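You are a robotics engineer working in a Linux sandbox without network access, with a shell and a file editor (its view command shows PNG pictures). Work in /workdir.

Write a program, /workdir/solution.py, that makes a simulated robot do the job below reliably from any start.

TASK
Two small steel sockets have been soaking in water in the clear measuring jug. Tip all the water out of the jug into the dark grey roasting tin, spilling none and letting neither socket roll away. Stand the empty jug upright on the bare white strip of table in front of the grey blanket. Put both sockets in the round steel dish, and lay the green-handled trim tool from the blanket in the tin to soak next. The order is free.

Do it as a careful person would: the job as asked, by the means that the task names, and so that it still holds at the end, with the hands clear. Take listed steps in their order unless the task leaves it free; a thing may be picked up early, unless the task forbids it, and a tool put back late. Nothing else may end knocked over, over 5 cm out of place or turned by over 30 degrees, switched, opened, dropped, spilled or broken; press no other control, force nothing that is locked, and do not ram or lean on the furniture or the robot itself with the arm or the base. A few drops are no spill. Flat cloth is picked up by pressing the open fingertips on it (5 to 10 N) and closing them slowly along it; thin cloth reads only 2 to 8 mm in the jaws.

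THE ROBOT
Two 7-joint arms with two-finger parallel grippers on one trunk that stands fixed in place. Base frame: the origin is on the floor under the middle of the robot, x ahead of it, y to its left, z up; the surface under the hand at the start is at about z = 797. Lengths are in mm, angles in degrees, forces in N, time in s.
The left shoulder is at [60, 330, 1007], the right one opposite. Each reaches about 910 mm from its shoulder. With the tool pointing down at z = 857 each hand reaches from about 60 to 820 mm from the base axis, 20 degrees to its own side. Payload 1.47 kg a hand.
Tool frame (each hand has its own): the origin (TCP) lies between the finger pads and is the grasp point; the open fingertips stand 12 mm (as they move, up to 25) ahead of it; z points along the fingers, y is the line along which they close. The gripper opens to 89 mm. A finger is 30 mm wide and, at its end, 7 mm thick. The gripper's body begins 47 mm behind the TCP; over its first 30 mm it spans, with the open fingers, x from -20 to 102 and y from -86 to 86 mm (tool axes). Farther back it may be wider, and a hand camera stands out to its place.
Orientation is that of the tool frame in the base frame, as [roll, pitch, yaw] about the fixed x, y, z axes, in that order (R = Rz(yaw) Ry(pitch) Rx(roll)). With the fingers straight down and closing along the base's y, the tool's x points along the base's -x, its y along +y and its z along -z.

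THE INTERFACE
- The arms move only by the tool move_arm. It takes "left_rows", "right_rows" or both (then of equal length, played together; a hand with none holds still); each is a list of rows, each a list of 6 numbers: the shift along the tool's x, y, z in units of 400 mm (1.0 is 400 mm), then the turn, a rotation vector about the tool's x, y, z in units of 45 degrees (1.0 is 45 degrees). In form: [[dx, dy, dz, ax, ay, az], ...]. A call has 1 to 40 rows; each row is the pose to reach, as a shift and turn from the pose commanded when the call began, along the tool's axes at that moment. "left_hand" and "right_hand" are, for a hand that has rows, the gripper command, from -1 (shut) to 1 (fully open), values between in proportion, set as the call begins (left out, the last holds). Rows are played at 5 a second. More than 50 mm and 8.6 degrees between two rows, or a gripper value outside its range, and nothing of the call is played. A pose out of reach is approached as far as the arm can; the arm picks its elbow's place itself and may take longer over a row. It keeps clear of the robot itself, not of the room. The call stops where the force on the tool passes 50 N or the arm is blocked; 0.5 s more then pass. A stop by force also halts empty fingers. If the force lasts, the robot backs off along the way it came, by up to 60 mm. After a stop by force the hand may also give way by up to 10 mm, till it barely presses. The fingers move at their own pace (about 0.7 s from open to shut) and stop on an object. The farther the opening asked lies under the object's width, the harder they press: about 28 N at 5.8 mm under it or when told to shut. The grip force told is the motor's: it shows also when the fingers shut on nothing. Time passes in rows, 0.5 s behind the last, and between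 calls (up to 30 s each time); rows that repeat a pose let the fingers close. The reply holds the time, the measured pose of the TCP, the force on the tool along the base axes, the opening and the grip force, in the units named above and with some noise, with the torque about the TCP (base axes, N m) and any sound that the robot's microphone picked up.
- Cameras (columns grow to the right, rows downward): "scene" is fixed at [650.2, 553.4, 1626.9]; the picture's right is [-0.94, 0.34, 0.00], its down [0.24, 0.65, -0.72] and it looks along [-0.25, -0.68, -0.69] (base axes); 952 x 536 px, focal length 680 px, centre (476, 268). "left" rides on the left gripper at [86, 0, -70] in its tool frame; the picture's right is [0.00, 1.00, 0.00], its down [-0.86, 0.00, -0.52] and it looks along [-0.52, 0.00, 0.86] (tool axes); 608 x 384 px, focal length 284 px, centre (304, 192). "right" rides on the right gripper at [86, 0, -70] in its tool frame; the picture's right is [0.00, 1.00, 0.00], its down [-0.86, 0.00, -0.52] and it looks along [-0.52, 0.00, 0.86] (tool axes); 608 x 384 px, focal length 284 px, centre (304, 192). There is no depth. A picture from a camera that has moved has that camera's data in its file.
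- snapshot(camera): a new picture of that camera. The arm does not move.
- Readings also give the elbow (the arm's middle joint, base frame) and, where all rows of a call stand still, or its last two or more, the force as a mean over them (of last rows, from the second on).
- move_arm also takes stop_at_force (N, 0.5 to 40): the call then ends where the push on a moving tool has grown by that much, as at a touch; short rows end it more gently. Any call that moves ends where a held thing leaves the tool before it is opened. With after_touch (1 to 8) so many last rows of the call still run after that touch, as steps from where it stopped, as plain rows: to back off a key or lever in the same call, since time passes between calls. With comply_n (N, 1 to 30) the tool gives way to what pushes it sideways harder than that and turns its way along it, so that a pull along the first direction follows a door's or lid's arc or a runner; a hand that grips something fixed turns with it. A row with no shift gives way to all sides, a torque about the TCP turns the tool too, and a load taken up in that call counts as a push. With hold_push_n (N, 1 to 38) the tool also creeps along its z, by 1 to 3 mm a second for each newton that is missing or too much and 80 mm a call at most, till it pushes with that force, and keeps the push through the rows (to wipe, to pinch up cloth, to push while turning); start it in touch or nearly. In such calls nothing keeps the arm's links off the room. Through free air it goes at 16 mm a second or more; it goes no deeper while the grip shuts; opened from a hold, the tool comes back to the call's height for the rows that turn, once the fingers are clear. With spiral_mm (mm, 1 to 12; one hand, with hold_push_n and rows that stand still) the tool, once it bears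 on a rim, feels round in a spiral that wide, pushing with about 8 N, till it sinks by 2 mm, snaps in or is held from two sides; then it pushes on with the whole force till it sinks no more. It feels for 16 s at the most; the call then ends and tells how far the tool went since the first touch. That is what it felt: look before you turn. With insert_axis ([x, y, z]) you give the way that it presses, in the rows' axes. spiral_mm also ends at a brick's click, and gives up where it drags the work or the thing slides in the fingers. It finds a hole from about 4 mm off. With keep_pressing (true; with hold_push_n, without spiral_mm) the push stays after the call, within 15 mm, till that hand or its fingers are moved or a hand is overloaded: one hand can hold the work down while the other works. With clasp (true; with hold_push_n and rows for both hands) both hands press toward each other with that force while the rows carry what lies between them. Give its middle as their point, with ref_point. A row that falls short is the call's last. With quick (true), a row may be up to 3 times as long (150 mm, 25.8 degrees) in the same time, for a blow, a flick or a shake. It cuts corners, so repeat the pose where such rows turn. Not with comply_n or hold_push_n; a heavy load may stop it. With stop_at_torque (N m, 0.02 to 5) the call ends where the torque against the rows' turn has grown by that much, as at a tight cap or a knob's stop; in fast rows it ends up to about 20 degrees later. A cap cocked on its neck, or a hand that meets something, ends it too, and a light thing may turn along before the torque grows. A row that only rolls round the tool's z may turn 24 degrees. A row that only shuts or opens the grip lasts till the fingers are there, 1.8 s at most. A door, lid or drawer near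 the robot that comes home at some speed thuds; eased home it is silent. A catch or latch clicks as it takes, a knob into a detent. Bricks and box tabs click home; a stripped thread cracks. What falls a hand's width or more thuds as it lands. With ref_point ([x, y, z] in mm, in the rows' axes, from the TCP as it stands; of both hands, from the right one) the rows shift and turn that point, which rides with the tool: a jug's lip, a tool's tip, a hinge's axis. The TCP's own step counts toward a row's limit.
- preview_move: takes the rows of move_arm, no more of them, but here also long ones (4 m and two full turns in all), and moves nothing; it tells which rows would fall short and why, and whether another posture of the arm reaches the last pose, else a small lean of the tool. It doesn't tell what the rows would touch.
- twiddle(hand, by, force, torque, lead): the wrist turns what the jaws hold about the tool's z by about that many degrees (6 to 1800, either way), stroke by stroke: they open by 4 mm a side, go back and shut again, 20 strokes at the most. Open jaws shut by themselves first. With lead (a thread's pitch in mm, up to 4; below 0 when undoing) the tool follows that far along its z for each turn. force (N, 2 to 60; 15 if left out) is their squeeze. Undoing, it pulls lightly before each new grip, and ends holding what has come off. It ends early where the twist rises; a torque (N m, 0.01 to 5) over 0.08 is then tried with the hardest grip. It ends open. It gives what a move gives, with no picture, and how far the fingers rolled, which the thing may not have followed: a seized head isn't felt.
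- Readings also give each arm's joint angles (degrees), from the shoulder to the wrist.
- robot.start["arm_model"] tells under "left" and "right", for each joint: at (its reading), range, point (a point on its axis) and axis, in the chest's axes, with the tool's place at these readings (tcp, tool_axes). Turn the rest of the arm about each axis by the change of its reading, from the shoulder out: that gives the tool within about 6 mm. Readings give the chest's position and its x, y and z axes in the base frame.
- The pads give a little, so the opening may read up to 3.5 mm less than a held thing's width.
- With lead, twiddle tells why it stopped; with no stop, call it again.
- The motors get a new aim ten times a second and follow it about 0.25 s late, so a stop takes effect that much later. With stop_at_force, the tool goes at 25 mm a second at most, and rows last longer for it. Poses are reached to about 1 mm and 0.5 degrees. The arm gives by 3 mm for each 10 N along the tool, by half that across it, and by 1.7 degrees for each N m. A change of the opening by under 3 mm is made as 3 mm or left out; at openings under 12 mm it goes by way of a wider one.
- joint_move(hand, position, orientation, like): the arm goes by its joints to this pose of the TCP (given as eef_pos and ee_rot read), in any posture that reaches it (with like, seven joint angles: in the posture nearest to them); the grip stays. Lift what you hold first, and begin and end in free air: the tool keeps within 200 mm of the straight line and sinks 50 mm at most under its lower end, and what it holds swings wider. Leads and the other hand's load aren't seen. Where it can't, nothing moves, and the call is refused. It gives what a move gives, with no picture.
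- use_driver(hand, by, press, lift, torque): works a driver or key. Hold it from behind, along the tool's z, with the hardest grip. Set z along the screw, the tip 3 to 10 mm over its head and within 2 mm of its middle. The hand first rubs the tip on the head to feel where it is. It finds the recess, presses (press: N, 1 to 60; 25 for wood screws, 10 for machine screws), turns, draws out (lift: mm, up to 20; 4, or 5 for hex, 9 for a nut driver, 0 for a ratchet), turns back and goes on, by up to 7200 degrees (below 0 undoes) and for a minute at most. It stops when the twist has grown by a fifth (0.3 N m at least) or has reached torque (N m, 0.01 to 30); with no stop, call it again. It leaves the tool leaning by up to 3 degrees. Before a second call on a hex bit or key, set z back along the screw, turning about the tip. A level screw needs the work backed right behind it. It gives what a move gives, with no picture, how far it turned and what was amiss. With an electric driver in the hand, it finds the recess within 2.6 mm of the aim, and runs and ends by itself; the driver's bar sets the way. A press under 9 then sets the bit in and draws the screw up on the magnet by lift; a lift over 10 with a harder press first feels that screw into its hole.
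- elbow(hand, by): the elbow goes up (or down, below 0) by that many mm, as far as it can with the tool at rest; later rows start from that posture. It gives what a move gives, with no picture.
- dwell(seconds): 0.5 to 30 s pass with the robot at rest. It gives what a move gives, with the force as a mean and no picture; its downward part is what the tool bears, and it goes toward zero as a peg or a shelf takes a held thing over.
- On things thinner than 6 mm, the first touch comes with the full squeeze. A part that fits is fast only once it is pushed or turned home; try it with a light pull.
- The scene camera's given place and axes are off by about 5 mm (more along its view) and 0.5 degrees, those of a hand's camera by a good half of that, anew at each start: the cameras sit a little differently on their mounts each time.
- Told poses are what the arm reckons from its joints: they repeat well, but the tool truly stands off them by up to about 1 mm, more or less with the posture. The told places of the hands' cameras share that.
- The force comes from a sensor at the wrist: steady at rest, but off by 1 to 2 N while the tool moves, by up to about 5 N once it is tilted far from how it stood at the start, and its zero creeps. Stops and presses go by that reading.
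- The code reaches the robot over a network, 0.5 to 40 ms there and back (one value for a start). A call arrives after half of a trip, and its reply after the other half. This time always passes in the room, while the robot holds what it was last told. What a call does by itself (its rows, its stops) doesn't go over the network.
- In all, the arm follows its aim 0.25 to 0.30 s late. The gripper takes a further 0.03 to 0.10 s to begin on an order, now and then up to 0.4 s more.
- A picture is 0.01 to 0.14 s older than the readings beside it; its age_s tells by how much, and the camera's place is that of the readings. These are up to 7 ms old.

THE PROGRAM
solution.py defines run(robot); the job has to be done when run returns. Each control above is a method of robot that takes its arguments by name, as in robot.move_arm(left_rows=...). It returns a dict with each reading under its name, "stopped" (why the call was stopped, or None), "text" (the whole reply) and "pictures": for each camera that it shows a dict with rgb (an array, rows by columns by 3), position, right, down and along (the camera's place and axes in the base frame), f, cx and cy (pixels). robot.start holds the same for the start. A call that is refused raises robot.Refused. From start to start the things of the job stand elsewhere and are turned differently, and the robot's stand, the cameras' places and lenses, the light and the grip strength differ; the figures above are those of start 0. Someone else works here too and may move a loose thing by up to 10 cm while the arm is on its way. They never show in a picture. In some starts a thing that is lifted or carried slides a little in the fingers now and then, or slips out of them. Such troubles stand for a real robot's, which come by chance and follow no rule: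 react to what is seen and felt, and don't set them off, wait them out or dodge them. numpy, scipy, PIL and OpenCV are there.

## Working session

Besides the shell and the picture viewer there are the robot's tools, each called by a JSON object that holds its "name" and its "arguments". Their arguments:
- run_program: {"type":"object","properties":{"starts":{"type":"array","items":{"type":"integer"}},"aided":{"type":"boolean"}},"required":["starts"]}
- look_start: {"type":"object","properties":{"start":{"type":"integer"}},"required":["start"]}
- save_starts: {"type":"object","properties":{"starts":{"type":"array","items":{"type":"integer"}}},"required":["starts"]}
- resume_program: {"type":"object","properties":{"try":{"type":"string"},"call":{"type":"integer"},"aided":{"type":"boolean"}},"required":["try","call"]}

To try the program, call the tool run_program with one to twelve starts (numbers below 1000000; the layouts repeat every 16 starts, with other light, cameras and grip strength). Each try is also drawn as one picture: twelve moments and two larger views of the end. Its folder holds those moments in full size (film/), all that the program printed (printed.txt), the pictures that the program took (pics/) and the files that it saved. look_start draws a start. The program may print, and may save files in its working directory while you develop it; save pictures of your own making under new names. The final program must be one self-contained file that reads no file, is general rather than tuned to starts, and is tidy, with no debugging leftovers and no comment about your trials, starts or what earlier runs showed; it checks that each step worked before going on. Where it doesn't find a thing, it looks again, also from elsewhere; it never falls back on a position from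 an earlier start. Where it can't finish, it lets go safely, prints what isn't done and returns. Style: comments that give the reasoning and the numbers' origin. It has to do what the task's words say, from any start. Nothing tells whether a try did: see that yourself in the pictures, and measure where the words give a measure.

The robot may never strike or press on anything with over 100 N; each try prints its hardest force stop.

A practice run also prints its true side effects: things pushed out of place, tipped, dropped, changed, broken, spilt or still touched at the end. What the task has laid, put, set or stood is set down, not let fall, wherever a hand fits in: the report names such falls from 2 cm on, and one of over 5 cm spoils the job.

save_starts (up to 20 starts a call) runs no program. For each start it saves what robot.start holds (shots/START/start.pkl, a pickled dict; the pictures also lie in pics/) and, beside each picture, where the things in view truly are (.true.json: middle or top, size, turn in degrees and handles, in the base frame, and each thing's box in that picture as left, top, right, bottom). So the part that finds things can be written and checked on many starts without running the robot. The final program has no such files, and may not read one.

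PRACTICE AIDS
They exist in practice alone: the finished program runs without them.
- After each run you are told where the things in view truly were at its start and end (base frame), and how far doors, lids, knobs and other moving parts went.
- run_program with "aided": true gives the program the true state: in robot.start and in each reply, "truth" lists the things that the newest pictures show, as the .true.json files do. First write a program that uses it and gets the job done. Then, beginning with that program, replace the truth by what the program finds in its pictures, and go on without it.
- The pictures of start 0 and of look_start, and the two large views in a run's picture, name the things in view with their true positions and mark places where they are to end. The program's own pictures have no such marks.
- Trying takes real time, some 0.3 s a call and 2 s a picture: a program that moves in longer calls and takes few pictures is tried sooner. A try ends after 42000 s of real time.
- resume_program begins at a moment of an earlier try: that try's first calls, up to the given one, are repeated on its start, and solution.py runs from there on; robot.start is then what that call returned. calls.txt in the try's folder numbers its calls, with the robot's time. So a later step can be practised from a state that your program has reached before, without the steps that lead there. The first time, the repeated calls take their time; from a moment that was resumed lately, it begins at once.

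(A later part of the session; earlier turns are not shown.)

```bash
cd /workdir; sed -n 1,420p solution.py
```

```text
"""Empty the jug into the tin, stand it on the strip, move the sockets to the dish, lay the trim tool in the tin.

The hand cameras find each thing by fitting its measured outline to the edges in a picture. A model of each arm tells
beforehand whether a posture can follow a whole way, from the grip to the setting down. Every step looks, does a piece
of its work and looks again, so a thing that has been moved or has slipped is found anew. Water that sloshes in the
shallow tin throws out a drop now and then, so no time is spent on needless stops or on looking at a thing twice.

Lengths are in mm and angles in degrees, in the robot's base frame unless a comment says otherwise.
A pose is a pair (position, rotation matrix). The place of a thing on the table is (x, y, heading).
"""
from collections import Counter
from itertools import groupby

import cv2
import numpy as np
from scipy import ndimage
from scipy.optimize import minimize
from scipy.spatial.transform import Rotation

X, Y, Z = np.eye(3)
TABLE = 797.0                 # height of the table top, from the robot's data sheet
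OPEN = 89.0                   # the gripper's full opening
LOW = TABLE + 105             # TCP height at which the fingertips pass 30 mm over the tin and the dish
TRAVEL = TABLE + 200          # TCP height at which the fingertips pass 30 mm over the jug, the tallest thing in reach


class Trouble(Exception):
    """A step did not work out; the text says what was seen or felt."""


class Missing(Trouble):
    """A thing was not found, although it was looked for from several places."""


# ---------------------------------------------------------------------------------------------- geometry

def unit(v):
    return np.asarray(v, float) / np.linalg.norm(v)


def turn(axis, degrees):
    return Rotation.from_rotvec(unit(axis) * np.radians(degrees)).as_matrix()


def heading(degrees):
    return np.array([np.cos(np.radians(degrees)), np.sin(np.radians(degrees)), 0.0])


def bearing(v):
    return np.degrees(np.arctan2(v[1], v[0]))


def wrap(degrees, period=360):
    return (degrees + period / 2) % period - period / 2


def at(place, z):
    return np.array([place[0], place[1], z], float)


def gap(a, b):
    """Distance in plan view; either may be a table of points."""
    return np.linalg.norm(np.asarray(a)[..., :2] - np.asarray(b)[..., :2], axis=-1)


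def angle_between(a, b):
    return np.degrees(Rotation.from_matrix(a.T @ b).magnitude())


def hand_down(side, lean=0):
    """Fingers down, with the tool's x (where its camera rides) toward this heading. A lean that way adds reach."""
    x, y = heading(side), heading(side - 90)
    return turn(y, lean) @ np.column_stack([x, y, -Z])


def raised(pose, by):
    return pose[0] + Z * by, pose[1]


def route(poses, step=35.0, degrees=7.0):
    """Poses along straight lines through the given ones (without the first), close enough to be played as rows."""
    out = []
    for (p0, r0), (p1, r1) in zip(poses, poses[1:]):
        spin = Rotation.from_matrix(r0.T @ r1).as_rotvec()
        n = int(np.ceil(max(np.linalg.norm(p1 - p0) / step, np.degrees(np.linalg.norm(spin)) / degrees) - 1e-6))
        out += [(p0 + (p1 - p0) * k / n, r0 @ Rotation.from_rotvec(spin * k / n).as_matrix()) for k in range(1, n + 1)]
    return out


def box_distance(u, v, half, corner):
    """Signed distance to a rectangle with round corners, below zero inside."""
    du, dv = np.abs(u) - half[0] + corner, np.abs(v) - half[1] + corner
    return np.hypot(np.maximum(du, 0), np.maximum(dv, 0)) + np.minimum(np.maximum(du, dv), 0) - corner


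def local(place, points):
    """Plan coordinates of points along and across a thing's heading."""
    d = np.asarray(points)[..., :2] - np.asarray(place)[:2]
    return d @ heading(place[2])[:2], d @ heading(place[2] + 90)[:2]


def beside(place, along, across, z):
    return at(place, z) + along * heading(place[2]) + across * heading(place[2] + 90)


# ---------------------------------------------------------------------------------------------- the arms

class Kinematics:
    """One arm's model. The controller follows rows with the least joint motion, so least-squares steps foretell
    its postures. All methods work on a stack of postures at once."""

    def __init__(self, start, hand, standing):
        model = start["arm_model"][hand]
        axes, origin = np.array(start["chest axes"]).T, np.array(start["chest position"])
        self.zero = np.array(model["at"])
        self.low, self.high = np.array(model["range"]).T
        self.points = np.array(model["point"]) @ axes.T + origin
        self.axes = np.array([unit(axes @ a) for a in model["axis"]])
        self.cross = [np.cross(np.eye(3), a) for a in self.axes]
        self.tcp = axes @ model["tcp"] + origin
        self.tool = Rotation.from_matrix(axes @ np.array(model["tool_axes"]).T).as_matrix()
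        self.shoulder = self.points[0]
        self.standing = standing
        self.shunned = []       # postures that the controller, which keeps its own margins, would not take or pass

    def forward(self, q):
        """TCP, tool axes, and a point and the direction of each joint's axis."""
        rot, shift = np.tile(np.eye(3), (len(q), 1, 1)), np.zeros((len(q), 3))
        points, axes = np.empty((2, len(q), 7, 3))
        a = np.radians(q - self.zero)[:, :, None, None]
        for i, k in enumerate(self.cross):
            points[:, i], axes[:, i] = rot @ self.points[i] + shift, rot @ self.axes[i]
            rot = rot @ (np.eye(3) + np.sin(a[:, i]) * k + (1 - np.cos(a[:, i])) * (k @ k))
            shift = points[:, i] - rot @ self.points[i]
        return rot @ self.tcp + shift, rot @ self.tool, points, axes

    def solve(self, q, pose, steps):
        """Postures moved toward the pose, and the error left (mm; a radian counts as the hand's length, 250 mm)."""
        for _ in range(steps):
            tcp, tool, points, axes = self.forward(q)
            spin = Rotation.from_matrix(pose[1] @ tool.transpose(0, 2, 1)).as_rotvec()
            error = np.hstack([(pose[0] - tcp) / 250, spin])
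            jt = np.concatenate([np.cross(axes, tcp[:, None] - points) / 250, axes], 2)
            damped = jt.transpose(0, 2, 1) @ jt + 1e-3 * np.eye(6)
            dq = np.degrees(jt @ np.linalg.solve(damped, error[..., None]))[..., 0]
            q = np.clip(q + dq * 25 / np.maximum(np.abs(dq).max(1, keepdims=True), 25), self.low, self.high)
        return q, 250 * np.linalg.norm(error, axis=1)

    def room(self, q):
        """The least room a posture leaves: degrees to a joint's end or a straight elbow, mm to the table, the
        arms' bases, the mast and what stands on the table. Balls of the links' measured thickness stand for the arm."""
        tcp, tool, points, _ = self.forward(q)
        room = np.minimum(np.minimum(q - self.low, self.high - q).min(1), q[:, 3] - 22)
        for posture in self.shunned:
            room = np.minimum(room, np.abs(q - posture).max(1) - 10)
        elbow, wrist, back = points[:, 3], points[:, 4], -tool[:, :, 2]
        balls = np.stack([elbow, (elbow + wrist) / 2, wrist, tcp + 250 * back, tcp + 170 * back], 1)
        radius = np.array([70, 60, 56, 45, 45])
        room = np.minimum(room, (balls[..., 2] - radius - TABLE).min(1))
        x, y, z = self.shoulder
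        for post, top, thick, first in (((x, y), z + 50, 70, 2), ((x, -y), z + 300, 110, 0), ((-118, 0), 3000, 30, 0)):
            d = np.hypot(gap(balls, post), np.maximum(balls[..., 2] - top, 0))
            room = np.minimum(room, (d - radius - thick)[:, first:].min(1))
        for thing, place in self.standing.items():
            over = np.maximum(balls[..., 2] - TABLE - thing.height, 0)
            d = np.hypot(np.maximum(thing.distance(place, balls), 0), over)
            room = np.minimum(room, (d - radius + 10).min(1))      # the balls are 10 mm fatter than the links
        return room

    def follow(self, q, poses):
        """The least room on the way through the poses; far below zero where the arm can't follow."""
        least = np.full(len(q), 99.0)
        for pose in poses:
            new, error = self.solve(q, pose, 4)
            # A joint that has to jump between two rows is passing a singular posture.
            least = np.minimum(least, np.minimum(self.room(new), 60 - 2 * np.abs(new - q).max(1)))
            least[error > 2] = -99
            q = new
            if least.max() < -50:
                break
        return least

    def postures(self, pose):
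        """Postures at this pose with the arm leaning toward it, the elbow swung to either side by various amounts."""
        toward = self.axes[0, 2] * bearing(pose[0] - self.shoulder)
        seeds = [[toward - 0.7 * swing, lean, swing, 90, 0, 70, roll]
                 for swing in range(-90, 91, 15) for lean in (15, 45) for roll in (-110, 0, 110)]
        q, error = self.solve(np.clip(seeds, self.low, self.high), pose, 30)
        return q[(error < 1) & (q[:, 5] > 0)]


class Arm:
    """Moves one hand and keeps its newest readings."""
    ROOM = 4          # a way with less room than this (mm or degrees) is not taken
    AMPLE = 15        # with this much there is no reason to look for a better posture

    def __init__(self, rig, hand):
        self.rig, self.hand = rig, hand
        self.kin = Kinematics(rig.robot.start, hand, rig.places)
        self.mount = Mount()
        self.mount.correct(rig.robot.start["pictures"][hand], self.pose, self.width)
        self.side = 1 if hand == "left" else -1
        self.parked = False

    def reading(self, name):
        return np.array(self.rig.last[f"{self.hand}_{name}"], float)

    @property
    def pose(self):
        return self.reading("eef_pos"), Rotation.from_euler("xyz", self.reading("ee_rot"), degrees=True).as_matrix()

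    @property
    def width(self):
        return float(self.reading("width"))

    def play(self, poses, opening=None, **options):
        """Plays the poses as rows, five a second. Returns why the robot stopped, or None."""
        if opening is not None:
            options[f"{self.hand}_hand"] = float(np.clip(2 * opening / OPEN - 1, -1, 1))
        for i in range(0, len(poses), 40):
            p0, r0 = self.pose
            rows = [np.r_[r0.T @ (p - p0) / 400, Rotation.from_matrix(r0.T @ r).as_rotvec(degrees=True) / 45].tolist()
                    for p, r in poses[i:i + 40]]
            stopped = self.rig.call("move_arm", **{f"{self.hand}_rows": rows}, **options)["stopped"]
            if stopped:
                return stopped
        return None

    def move(self, *poses, step=35.0, degrees=7.0, opening=None):
        """Goes through the poses in free air and checks that it got there. The last row is repeated to settle."""
        stopped = self.play(route([self.pose, *poses], step, degrees) + [poses[-1]], opening)
        if stopped:
            raise Trouble(stopped)
        if np.linalg.norm(self.pose[0] - poses[-1][0]) > 8 or angle_between(self.pose[1], poses[-1][1]) > 4:
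            self.kin.shunned.append(self.reading("joint angles"))
            raise Trouble(f"the {self.hand} hand fell short of its aim")

    def feel(self, pose, force, step=4.0):
        """Creeps toward the pose. Returns whether it met something on the way."""
        return bool(self.play(route([self.pose, pose], step), stop_at_force=force))

    def grip(self, opening):
        self.play([self.pose] * 4, opening)
        return self.width

    def weight(self):
        """The upward force on the tool, as a mean at rest."""
        self.rig.call("dwell", seconds=0.8)
        return self.reading("contact_force")[2]

    def room_from_here(self, poses):
        return self.kin.follow(self.reading("joint angles")[None], route([self.pose, *poses], 40, 10))[0]

    def best_posture(self, poses):
        """The posture at the first pose that leaves most room along all of them: (room, joint angles)."""
        q = self.kin.postures(poses[0])
        if not len(q):
            return -99, None
        room = np.minimum(self.kin.follow(q, route(poses, 40, 10)), self.kin.room(q))
        # Among postures with ample room, the one with the elbow most nearly on top keeps furthest from the table.
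        best = np.argmax(np.minimum(room, self.AMPLE + 10) - 0.05 * np.abs(q[:, 2]))
        return room[best], q[best]

    def way_up(self, q, pose, height):
        """The way from a posture and its pose up to a height, drawing in toward the shoulder where the arm is too
        stretched to go straight up."""
        p, r = pose
        inward = unit(at(self.kin.shoulder - p, 0))
        ways = [[(at(p, max(p[2], LOW)), r), (at(p + inward * by, max(p[2], height)), r)]
                for by in (0, 40, 80, 120, -40)]
        rooms = [min(self.kin.follow(q[None], route([pose, *way], 40, 10))[0], self.ROOM) for way in ways]
        # The model can't follow any way out of a fully stretched posture; drawing in is then right.
        return ways[np.argmax(rooms) if max(rooms) > -50 else 2]

    def rise(self, height=TRAVEL):
        if self.pose[0][2] < height - 2:
            self.move(*self.way_up(self.reading("joint angles"), self.pose, height))

    def go(self, pose, then=(), opening=None):
        """Brings the empty hand to the pose over the things on the table, in a posture fit for the poses after it."""
        self.rig.clear_for(self)
        far = gap(self.pose[0], pose[0]) > 30 or angle_between(self.pose[1], pose[1]) > 15
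        if far and self.pose[0][2] < LOW:
            self.rise()         # down there the fingers may have no room to open
        q, up = self.reading("joint angles"), [self.pose]
        if far and self.pose[0][2] < TRAVEL - 2:
            up = self.way_up(q, self.pose, TRAVEL)
            q = self.kin.solve(q[None], up[-1], 20)[0][0]
        way = [raised(pose, max(TRAVEL - pose[0][2], 0)), pose] if far else [pose]
        room = self.kin.follow(q[None], route([up[-1], *way, *then], 40, 10))[0]
        if room < (self.AMPLE if then else self.ROOM + 2):
            best, q = self.best_posture([*way, *then])
            if max(best, room) < self.ROOM:
                raise Trouble(f"the {self.hand} arm has no room for the way ahead")
            if best > room + 5 or room < self.ROOM:
                self.rise(TRAVEL + 50)
                self.swing(way[0], q)
                up = []
        self.move(*up, *way, step=45, degrees=8, opening=opening)       # a row may be 50 mm and 8.6 degrees long

    def swing(self, pose, q):
        """Changes posture by the joints. The tool may dip 50 mm on the way, so both ends lie that much over TRAVEL."""
        high = self.way_up(q, pose, TRAVEL + 50)[-1]
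        q = self.kin.solve(q[None], high, 20)[0]
        try:
            reply = self.rig.call("joint_move", hand=self.hand, position=high[0].tolist(), like=q[0].tolist(),
                                  orientation=Rotation.from_matrix(high[1]).as_euler("xyz", degrees=True).tolist())
        except Trouble:
            self.kin.shunned.append(q[0])
            raise
        if reply["stopped"]:
            raise Trouble(reply["stopped"])

    def park(self):
        """Draws the hand up and out to its own side, beyond the other arm's reach."""
        if not self.parked:
            self.rise()
            pose = at(self.kin.shoulder + [230, 260 * self.side, 0], TRAVEL + 50), hand_down(0)
            level = pose[0], hand_down(bearing(self.pose[1][:, 0]))
            if self.room_from_here([level]) > self.ROOM:
                self.move(level)
            else:
                self.rise(TRAVEL + 50)
                self.swing(pose, self.best_posture([pose])[1])
            self.parked = True

    def picture(self):
        picture = self.rig.call("snapshot", camera=self.hand)["pictures"][self.hand]
        return self.mount.correct(picture, self.pose, self.width)


class Rig:
    """The robot with its two arms, of which only one is over the table at a time."""

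    def __init__(self, robot):
        self.robot, self.last = robot, robot.start
        self.places = {}                # where each thing on the table was last seen
        self.right, self.left = Arm(self, "right"), Arm(self, "left")

    def call(self, name, **arguments):
        try:
            self.last = {**self.last, **getattr(self.robot, name)(**arguments)}
        except self.robot.Refused as refusal:
            raise Trouble(f"{name} was refused: {refusal}") from None
        return self.last

    def clear_for(self, arm):
        (self.left if arm is self.right else self.right).park()
        arm.parked = False

    def choose(self, ways, arms):
        """The first arm and way (a list of poses) with ample room, else the pair with the most."""
        best = -np.inf, None, None
        for arm in arms:
            for way in ways(arm):
                room = arm.best_posture(way)[0]
                if room > Arm.AMPLE - 4:
                    return arm, way
                best = max(best, (room, arm, way), key=lambda option: option[0])
        if best[0] < Arm.ROOM:
            raise Trouble("no arm has room for the way ahead")
        return best[1:]


# ---------------------------------------------------------------------------------------------- pictures

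# The hand camera in the tool's axes, from the data sheet: its place, and its right, down and along as columns.
CAMERA_PLACE = np.array([86.0, 0.0, -70.0])
CAMERA_AXES = np.column_stack([Y, unit([-0.857, 0, -0.516]), unit([-0.516, 0, 0.857])])


def camera_pose(eye, target, side=0.0):
    """The hand's pose that puts its camera at the eye, aimed at the target, with the top of the picture toward side."""
    along = unit(target - eye)
    right = unit(np.cross(along, heading(side)))
    rot = np.column_stack([right, np.cross(along, right), along]) @ CAMERA_AXES.T
    return eye - rot @ CAMERA_PLACE, rot


def blur(image, sigma):
    return cv2.GaussianBlur(image, (0, 0), sigma) if sigma else image


def lattice(*axes):
    """All combinations of the values, with the coordinates along the last axis."""
    return np.stack(np.meshgrid(*axes, indexing="ij"), -1)


def span(reach, step):
    return np.arange(-(reach // step), reach // step + 1) * float(step)


def level(centre, reach, z, cell):
    """The points of a square map of a level plane."""
    return lattice(centre[0] + span(reach, cell), centre[1] + span(reach, cell), [z])[:, :, 0]


def outline(*lines, spacing=10):
    """Evenly spaced points along some polylines, and the direction of the line at each, as one array."""
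    out = []
    for line in map(np.array, lines):
        run = np.r_[0, np.cumsum(np.linalg.norm(np.diff(line, axis=0), axis=1))]
        cuts = np.linspace(0, run[-1], max(round(run[-1] / spacing), 1) + 1)
        ends = np.column_stack([np.interp(cuts, run, c) for c in line.T])
        middles = np.column_stack([np.interp((cuts[1:] + cuts[:-1]) / 2, run, c) for c in line.T])
        out.append([middles, np.diff(ends, axis=0)])
    return np.concatenate(out, 1).astype(np.float32)


def placed(shape, places):
    """An outline (heights over the table) set down at each of several places."""
    rot = Rotation.from_euler("z", places[:, 2:3], degrees=True).as_matrix().astype(np.float32)
    points, directions = shape[:, None] @ rot.transpose(0, 2, 1)
    return points + np.insert(places[:, None, :2], 2, TABLE, 2).astype(np.float32), directions


def climb(score, tries, step):
    """Coarse to fine: keeps the best of the tries and looks around them in halved steps, down to a tenth.
    score(tries, coarse) is told how coarse the search still is, from 1 down. Returns the best try and its score."""
    around = lattice(*[(-s, 0, s) if s else (0,) for s in step]).reshape(-1, len(step))
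```

```bash
cd /workdir; cp dev/full.py dev/final_c.py; sed -n 420,800p solution.py
```

```text
    around = lattice(*[(-s, 0, s) if s else (0,) for s in step]).reshape(-1, len(step))
    for coarse, keep in ((1, 60), (0.5, 20), (0.25, 8), (0.125, 3), (0.0625, 1)):
        scores = np.concatenate([score(tries[i:i + 3000], coarse) for i in range(0, len(tries), 3000)])
        best = tries[np.argsort(-scores)[:keep]]
        tries = np.unique((best[:, None] + around * coarse / 2).reshape(-1, len(step)), axis=0)
    return best[0], float(scores.max())


class View:
    """A picture with its camera. Where a hand took it, pose and width tell where its fingers are."""

    def __init__(self, picture, pose=None, width=OPEN):
        self.rgb = np.asarray(picture["rgb"], np.float32)
        self.eye = np.asarray(picture["position"], np.float32)
        self.axes = np.array([picture["right"], picture["down"], picture["along"]], np.float32)
        self.f, self.centre = picture["f"], np.float32([picture["cx"], picture["cy"]]) - 0.5
        self.pose, self.width = pose, width
        self.light = np.log(self.rgb.mean(2) + 12)        # in logarithms, contrast doesn't depend on the exposure
        self.clear = np.ones(self.light.shape, np.float32)
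        self.edge_maps = {}

    def pixels(self, points):
        d = (np.asarray(points, np.float32) - self.eye) @ self.axes.T
        return self.centre + np.float32(self.f) * d[..., :2] / np.maximum(d[..., 2:], 1)

    def hide(self, corners):
        """Marks what lies behind a convex body as unseen."""
        hull = cv2.convexHull(np.int32(self.pixels(corners).reshape(-1, 2).clip(-9999, 9999)))
        cv2.fillConvexPoly(self.clear, hull, 0)

    def hide_fingers(self):
        p, r = self.pose
        tip = 13 + 13 * np.sqrt(max(1 - (self.width / OPEN) ** 2, 0))      # closing fingers swing forward
        for side in (-1, 1):
            y = self.width / 2 + np.array([-1.5, 9, 14, 36])
            finger = lattice((-17, 17), side * y[:2], (tip, -45)).reshape(-1, 3)
            shank = lattice((-17, 17), side * y[1:3], (tip - 18, -45)).reshape(-1, 3)
            self.hide(np.vstack([finger, shank]) @ r.T + p)
            self.hide(lattice((-17, 22), side * y[::3], (tip - 41, -50)) @ r.T + p)

    def sample(self, image, points):
        """The image's values at a table of points in the room; zero where they are outside the picture."""
        return cv2.remap(image, self.pixels(points), None, cv2.INTER_LINEAR)

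    def edges(self, sigma):
        """For each pixel: how much of an edge it is, as a vector at twice the edge's angle, and whether it is seen.
        Each gradient is measured against those around it, so that the faint rim of clear plastic counts nearly as much
        as a black one, and texture, which has edges every way, sums to nothing."""
        if sigma not in self.edge_maps:
            gy, gx = np.gradient(blur(self.light, 1.0))
            size, angle = np.hypot(gx, gy), 2 * np.arctan2(gy, gx)
            grain = np.percentile(size, 30)
            strength = np.tanh(size / (blur(size, 4) + 1.5 * grain) / 1.5) * self.clear
            layers = [strength * np.cos(angle), strength * np.sin(angle), self.clear]
            self.edge_maps[sigma] = blur(np.dstack(layers), sigma)
        return self.edge_maps[sigma]

    def agreement(self, points, directions, coarse=0.0, least=0.7):
        """How well each row of outline points lies on edges, from about 0 to 1. What is unseen is left out, but at
        least that share of the outline counts."""
        d, t = (points - self.eye) @ self.axes.T, directions @ self.axes.T
        du, dv = t[..., 0] * d[..., 2] - d[..., 0] * t[..., 2], t[..., 1] * d[..., 2] - d[..., 1] * t[..., 2]
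        e = self.sample(self.edges(2.0 * coarse if coarse > 0.2 else 0), points)
        fit = (e[..., 0] * (dv * dv - du * du) - e[..., 1] * 2 * du * dv) / (du * du + dv * dv + 1e-6)
        return fit.mean(1) / np.maximum(e[..., 2].mean(1), least)


class Mount:
    """A hand camera sits some mm off its told place. The open fingers, always in its picture, show by how much."""
    # The measured edges of one open finger that stand against the background, in the tool's axes.
    FINGER = outline([(15, 52.6, -28), (15, 52.6, -10)], [(15, 51.6, -6), (15, 51.6, 8)],
                     [(15, 50.5, 9.7), (15, 46.5, 9.7)], [(11, 44.35, 10), (-11, 44.35, 10)],
                     [(-14.5, 44.35, 6), (-14.5, 44.35, -24)], spacing=1.5)

    def __init__(self):
        self.brightest, self.count, self.offset = 0, 0, np.zeros(3)

    def correct(self, picture, pose, width):
        """The picture as a view from where the camera truly is."""
        if width > OPEN - 1 and self.count < 6:
            # The brightest of several pictures shows the black fingers against a light ground all round.
            self.brightest, self.count = np.maximum(self.brightest, picture["rgb"]), self.count + 1
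            view = View({**picture, "rgb": self.brightest, "position": CAMERA_PLACE,
                         **dict(zip(("right", "down", "along"), CAMERA_AXES.T))})
            points, directions = np.concatenate([self.FINGER, self.FINGER * np.float32([1, -1, 1])], 1)
            self.offset, _ = climb(
                lambda tries, coarse: view.agreement(points - np.float32(tries[:, None]), directions, coarse),
                lattice(*[span(10, 1.25)] * 3).reshape(-1, 3), (1.25, 1.25, 1.25))
        view = View({**picture, "position": picture["position"] + pose[1] @ self.offset}, pose, width)
        view.hide_fingers()
        return view


# ---------------------------------------------------------------------------------------------- the things
# Sizes are the things' own, measured in pictures from above. Outlines are in each thing's axes, heights over the table.

def circle(radius, height, start=0, end=360):
    return [radius * heading(a) + Z * height for a in np.linspace(start, end, 49)]


def rounded_box(half, corner, height):
    line = [np.sign(heading(quarter + 45)) * [half[0] - corner, half[1] - corner, 0] + p
            for quarter in (0, 90, 180, 270) for p in circle(corner, height, quarter, quarter + 90)]
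    return line + line[:1]


def mirrored(line, height):
    return [[(x, side * y, height) for x, y in line] for side in (-1, 1)]


class Thing:
    """Something that is known by its outline. Clutter fits an outline by about 0.3; enough lies between that and
    the fit of the thing itself. period is the turn after which it looks the same, turns the step to search in."""

    def __init__(self, name, shape, enough, period=360, turns=5):
        self.name, self.shape, self.enough, self.period, self.turns = name, shape, enough, period, turns
        self.low, self.high = shape[0].min(0), shape[0].max(0)
        self.height = self.high[2]

    def distance(self, place, points):
        """How far points lie from the thing in plan view, below zero inside it."""
        (u, v), half = local(place, points), (self.high - self.low)[:2] / 2
        return box_distance(u - self.low[0] - half[0], v, half, 0.4 * half[1] if self.period else half[1])

    def fit(self, view, centre, reach, headings, least):
        """The place within reach of the centre where the outline fits best, and how well it does."""
        tries = lattice(centre[0] + span(reach, 5), centre[1] + span(reach, 5), headings).reshape(-1, 3)
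        return climb(lambda places, coarse: view.agreement(*placed(self.shape, places), coarse, least),
                     tries, (5, 5, self.turns if self.period else 0))

    def locate(self, view, centre, reach):
        return self.fit(view, centre, reach, np.arange(0, self.period or 1, self.turns), 0.7)

    def follow(self, view, place):
        """For a close view that may show only a part of the thing: the old place while that fits, else the place to
        which it was pushed (100 mm at most), or None. Parts fit in several places, hence the margin for a new one."""
        swing = self.turns * np.arange(-3, 4) if self.period else np.zeros(1)
        _, old_fit = self.fit(view, place, 5, [place[2]], 0.45)
        new, new_fit = self.fit(view, place, 120, place[2] + swing, 0.45)
        if gap(new, place) > 10 and new_fit > old_fit + 0.1:
            return new if new_fit > 0.85 * self.enough else None
        return place if old_fit > 0.7 * self.enough else None


class GreenThing(Thing):
    """A thing whose outline counts only around a green patch of a handle's size (240 to 4000 mm2)."""

    def fit(self, view, centre, reach, headings, least):
        r, g, b = blur(view.rgb, 0.7).transpose(2, 0, 1)
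        points = level(centre, reach + 60, TABLE + 25, 2)
        green = view.sample(np.minimum(g - r, g - b) / (g + 20) * view.clear, points) > 0.13
        labels, count = ndimage.label(ndimage.binary_dilation(green, iterations=6))
        patches = [points[green & (labels == k + 1)] for k in range(count)]
        middles = [patch.mean(0) if reach > 25 else centre for patch in patches if 60 < len(patch) < 1000]
        fits = [Thing.fit(self, view, middle, min(reach, 25), headings, least) for middle in middles]
        return max(fits, key=lambda fit: fit[1], default=(centre, 0))


# The tin's x runs along it: the outer and the inner edge of its rim.
TIN = Thing("tin", outline(rounded_box((147.5, 99.7), 38, 49),
                           rounded_box((138.7, 90.8), 30, 50.5), spacing=20), 0.6, 180)
# The dish: its rim and the edge of its raised floor.
DISH = Thing("dish", outline(circle(74.5, 45), circle(63.2, 16), spacing=14), 0.55, 0)
# The jug's x runs from its axis to the spout: rim, spout, foot, and the top and the bar of the handle.
JUG = Thing("jug", np.concatenate([
    outline(circle(60, 145, 45, 315), *mirrored([(42.4, 42.4), (60, 19), (68, 7), (70, 0)], 145)),
    outline(circle(49.5, 1.5), spacing=16),
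    outline(*mirrored([(-63, 10), (-96, 10)], 126), spacing=6)], 1), 0.4, 360, 12)
# The trim tool's x runs from the thickest part of the handle to the fork: handle, collar, shaft and fork.
TOOL = GreenThing("trim tool", outline(
    *mirrored([(-60, 0), (-59, 7), (-55, 12), (-45, 15.5), (-30, 16.8), (-10, 16.8), (10, 15.3), (25, 13.3), (40, 12.5),
               (62, 14.5), (63, 0)], 19),
    *mirrored([(82, 2.8), (147, 2.8), (175, 8.5), (188, 9.5)], 16), spacing=7), 0.43)


def glint(views, points):
    """A map (1 mm cells) of how sharply things stand out from their surroundings in every one of the views. Chrome
    does so from all sides, whereas the lamps' reflections in water or steel move with the camera."""
    least = np.inf
    for view in views:
        seen = view.sample(view.clear, points) > 0.99
        light = blur(np.where(seen, view.sample(view.light, points), np.median(view.light)), 0.8)
        ground = cv2.medianBlur(np.uint8(light * 45), 41) / np.float32(45)
        edges = np.minimum(np.hypot(*np.gradient(light)) / 0.12, 1)
        spots = np.minimum(np.abs(light - ground) / 0.35, 1)
        least = np.minimum(least, np.where(seen, np.sqrt(blur(edges, 2) * blur(spots, 2)), np.inf))
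    return np.where(np.isfinite(least), least, 0)


def change(before, now, points):
    """A map of the small things that differ between two views from the same place, on the scale of glint."""
    seen = before.sample(before.clear, points) * now.sample(now.clear, points) > 0.99
    difference = blur((now.sample(now.light, points) - before.sample(before.light, points)) * seen, 1)
    shade = cv2.medianBlur(np.uint8(np.clip(128 + difference * 60, 0, 255)), 51) / np.float32(60) - 128 / 60
    return np.minimum(np.abs(difference - shade) / 0.25, 1) * seen


def sockets_in(image, points, allowed, least=0.34):
    """The places of up to two socket-sized patches (26 mm) in such a map, the clearer first. A socket averages
    0.45 or more, drops and ripples less than 0.3."""
    disc = np.float32(gap(level((0, 0), 13, 0, 1), (0, 0)) < 13.5)
    score = (cv2.filter2D(np.float32(image), -1, disc / disc.sum()) * allowed)[::2, ::2].ravel()
    best = np.argsort(-score)[:600]
    score, places = score[best], points[::2, ::2].reshape(-1, 3)[best]
    # Two sockets that touch make one long patch, so both are placed together, at least a socket's width apart.
    # Two discs on one socket reach only about 1.5 times the score of one.
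    pairs = (score[:, None] + score) * (gap(places[:, None], places) > 25)
    i, j = sorted(np.unravel_index(pairs.argmax(), pairs.shape))
    if score[j] > least and (gap(places[i], places[j]) > 34 or pairs[i, j] > 1.66 * score[0]):
        return [places[i], places[j]]
    return [places[0]] if score[0] > least else []


def crosswise(views, socket):
    """The heading square to a lying socket, whose highlights run along it. For a standing one any heading will do."""
    points, total = level(socket, 16, socket[2], 1), 0
    for view in views:
        gx, gy = np.gradient(blur(view.sample(view.light, points), 0.8))
        slope = (gx + 1j * gy)[gap(points, socket) < 15]
        total += np.sum(slope ** 2 / (np.abs(slope) + 0.05))
    return np.degrees(np.angle(total)) / 2


def blanket_edge(view, around):
    """The x at which the white table ends at the blanket's black binding, near a place in front of it; or None."""
    points = lattice(around[0] + np.arange(-120, 300, 2), around[1] + span(100, 4), [TABLE])[:, :, 0]
    seen = view.sample(view.clear, points) > 0.99
    profile = np.ma.median(np.ma.array(view.sample(view.light, points), mask=~seen), 1).filled(np.nan)
    # The binding is 25 mm wide and has about a quarter of the table's brightness: a step of 1.2 in logarithms.
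    steps = np.nan_to_num([profile[i - 30:i].mean() - profile[i:i + 9].mean() for i in range(30, len(profile) - 9)])
    if steps.max() < 0.6:
        return None
    first = np.argmax(steps >= 0.6)         # dark things on the blanket make further steps behind it
    return points[30 + first + steps[first:first + 12].argmax(), 0, 0]


def bare(view, place):
    """Whether the table is seen bare under a jug at this place. Shadows and stains keep over half its brightness."""
    points = level(place, 70, TABLE, 2)
    light = view.sample(view.light, points)
    return np.mean((view.sample(view.clear, points) > 0.99) & (light > np.percentile(view.light, 85) - 0.65)) > 0.95


# ---------------------------------------------------------------------------------------------- grips and ways

# The jug is taken from above, one finger inside its wall and one outside its handle, which lie 50 mm apart. The two
# pads bear over their whole length, so it can't swing in the grip, and the hand stays over the water when it is tipped.
JUG_GRIP = np.array([-76.0, 0, 108])                          # leaves 10 mm between the rim and the gripper's body
JUG_HAND = turn(Y, -3.5) @ np.column_stack([-Y, -X, -Z])      # parallel to the jug's flared wall
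JUG_LIP = np.array([71.0, 0, 145])
SLIDE = 22            # a held thing may have crept this far out of the fingers
SOCKET_GRIP = 27      # TCP over a socket's floor: the closing fingertips then stay 3 mm over it
TIN_FLOOR, DISH_FLOOR = TABLE + 3, TABLE + 16
TOOL_GRIP = TABLE + 31      # the fingertips reach 10 mm below the middle of the handle
CLOSE = TABLE + 260         # camera height from which the tin's floor just fits in the picture, at 1 mm a pixel

# Stages of the pour: the tilt, the lip's place ahead of the tin's middle, the gap to the tin, and degrees per row.
# Water that falls from higher than the tin's rim runs up its corners and over it. So the 145 mm long jug is dipped into
# the tin foot first, which needs its lip 38 mm ahead, and is lowest while the water (62 to 88 degrees) begins to run.
# A long trickle scatters more drops than a full stream, so those degrees are passed in under 6 s.
# The sockets slide at about 104 degrees; the lip is then low and drawn back, so they have the tin's length to stop in.
POUR = [(0, 38, 77, 3), (20, 38, 52, 3), (35, 38, 30, 3), (45, 38, 20, 3), (55, 38, 12, 3),
        (62, 38, 4, 1.2), (69, 38, 4, 1.2), (76, 38, 8, 1.2), (82, 38, 10, 1.2), (88, 38, 12, 1.2),
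        (94, 10, 12, 0.8), (100, -25, 12, 0.8), (106, -25, 12, 0.8), (112, -25, 31, 0.8), (118, -25, 50, 0.8)]


def jug_held(foot, rot):
    return foot + rot @ JUG_GRIP, rot @ JUG_HAND


def jug_upright(place, height=0):
    return jug_held(at(place, TABLE + height), turn(Z, place[2]))


def jug_tipped(tin, toward, tilt, ahead, clear):
    """The hand's pose with the jug tipped toward a heading, its lip so far ahead of the tin's middle, and so high
    that the jug stays that clear of the tin."""
    body = np.array([p for h in np.linspace(0, 145, 11) for p in circle(50 + h / 14.5, h)] + [JUG_LIP])
    rot = turn(heading(toward + 90), tilt) @ turn(Z, toward)
    lip = at(tin, 0) + heading(toward) * ahead
    points = (body - JUG_LIP) @ rot.T + lip
    # The tin's wall rises 2 mm for each mm outward; it is taken as 5 mm nearer, for the error of the tin's place.
    wall = np.clip(TABLE + 50 + 2 * box_distance(*local(tin, points), (133, 87), 30), TIN_FLOOR, TABLE + 50)
    return jug_held(lip + Z * (wall + clear - points[:, 2]).max() - rot @ JUG_LIP, rot)


def pouring_ways(tin, over):
    """Ways to pour along the tin, each from a pose to look from, through POUR, to the jug upright again.
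    over is extra height, to pass things that already lie in the tin."""
    for toward in wrap(tin[2] - 90, 180) + 90 + np.array([0, -12, 12, -180]):
        down = [jug_tipped(tin, toward, tilt, ahead, clear + over) for tilt, ahead, clear, _ in POUR]
        up = [jug_tipped(tin, toward, tilt, 0, 30 + SLIDE + over) for tilt in (100, 80, 60, 40, 20)]
        yield [(down[0][0] + [15, 0, 40], down[0][1]), *down, *up, down[0]]


def socket_grips(socket, across, floor, room, jug, tried):
    """Grips (pose, opening) for a socket, the best first. room(points) tells how far points are from what is around.
    The socket is up to 36 mm across and its place is known to 7 mm, hence the wide opening where there is room."""
    options = []
    for side in range(-180, 180, 15):
        for opening in (54, 44):
            pose = at(socket, floor + SOCKET_GRIP), hand_down(side)
            faces = np.outer((-1, 1), (opening / 2, opening / 2 + 8)).ravel()
            pads = lattice((-15, 0, 15), faces, [0]) @ pose[1].T + pose[0]
            body = lattice((-45, 30, 110), (-70, 0, 70), [0]) @ pose[1].T + pose[0]
            clear = min(room(pads).min(), 7, 7 if jug is None else JUG.distance(jug, body).min())
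            # A lying socket is held best square to its axis; the wrist has most room with the camera outward.
            merit = clear + 3 * (opening == 54) - 4 * abs(np.sin(np.radians(side + 90 - across))) - abs(side) / 50
            # A grip that was tried at this place has come to nothing, since the socket still lies there.
            merit -= sum(12 for p, r in tried if gap(p, socket) < 15 and angle_between(r, pose[1]) < 25)
            options.append((merit, pose, opening))
    return [option[1:] for option in sorted(options, key=lambda option: -option[0])[:6]]


def dish_ways(dish, others, shoulder):
    """Ways to set a socket down in the dish, well away from its wall and the others (offsets from its middle)."""
    side = bearing(dish - shoulder)
    spots = lattice(span(36, 4), span(24, 4)).reshape(-1, 2)
    # The socket and the opened fingers cover 34 by 62 mm. The first socket leaves room for the second.
    clear = 63 - np.linalg.norm(np.abs(spots) + (17, 31), axis=1)
    for other in others or [-36 * heading(side)]:
        clear = np.minimum(clear, box_distance(*(local((0, 0, side), other) - spots).T, (17, 31), 5) - 17)
    spot = beside((*dish[:2], side), *spots[clear.argmax()], DISH_FLOOR + SOCKET_GRIP)
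    for lean in (0, 12, 24):
        yield [raised((spot, hand_down(side, lean)), 75), (spot, hand_down(side, lean))]


def laying_ways(tin, now, lean):
    """Ways to lay the trim tool in the tin, the least turn from its heading now first. It is 249 mm long and the
    tin's floor 236 by 150, so it has to lie 24 degrees askew; its middle is 64 mm from the grip."""
    for toward in sorted(tin[2] + np.array([-24, 24, 156, 204]), key=lambda toward: abs(wrap(toward - now))):
        pose = beside((*tin[:2], toward), -64, 0, TOOL_GRIP + lean / 8), hand_down(toward, lean)
        yield [raised(pose, 105), pose]


# ---------------------------------------------------------------------------------------------- the job

class Job:
    """Each step looks first. It returns True if it sees its work done; else it does a piece and is called again."""
    # From 430 mm up a picture covers about 900 by 400 mm. The first three cover the middle of the table, where the
    # arms work; the others are for a search.
    OVERVIEW = [(400, -200), (650, -100), (450, 200)]
    FURTHER = [(400, -550), (700, -400), (700, 200), (400, 480), (300, 0)]
    TRIES = 8           # for each step; it needs two at most when nothing goes wrong

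    def __init__(self, robot):
        self.rig = Rig(robot)
        self.places, self.arms = self.rig.places, (self.rig.right, self.rig.left)
        self.overview, self.first_places = [], {}
        self.blanket = None             # x of the blanket's front edge
        self.pours, self.empty, self.stood, self.laid = 0, False, False, False
        self.delivered = 0              # how many sockets have been put in the dish
        self.tried = []                 # the grips that were tried on sockets
        self.held = None                # arm, thing, pose and opening to put it back with
        self.handled = False            # whether anything was picked up in this round
        self.checked = set()            # the steps that were seen done since anything was last picked up
        self.slipped_at = None          # where the hand was after it last lost or put back something
        self.spent, self.troubles = Counter(), {}       # for each step: the tries it has used, and its last trouble

    # ---- looking

    def look(self, target, height, offset=(0, 0)):
        """A picture from above, with the target a little over its middle, where the fingers hide nothing."""
        def ways(arm):
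            out = unit(at(at(target, 0) - arm.kin.shoulder, 0))
            for shift in (0, 40, -40, 80, -80, -160):
                for side in (0, 30, -30, 60, -60):
                    eye = at(target, height) + at(offset, 0) + out * shift
                    pose = camera_pose(eye, at(target, TABLE) - 35 * heading(side), side)
                    yield [raised(pose, max(TRAVEL - pose[0][2], 0)), pose]
        arm, way = self.rig.choose(ways, self.arms)
        arm.go(way[-1], opening=OPEN)
        return arm.picture()

    def survey(self):
        self.overview = [self.look(target, TABLE + 430) for target in self.OVERVIEW]
        for thing in (TIN, DISH, JUG, TOOL):
            fits = [thing.locate(view, target, 300) for view, target in zip(self.overview, self.OVERVIEW)]
            place, fit = max(fits, key=lambda fit: fit[1])
            if fit > 0.85 * thing.enough:
                self.places[thing] = place
```

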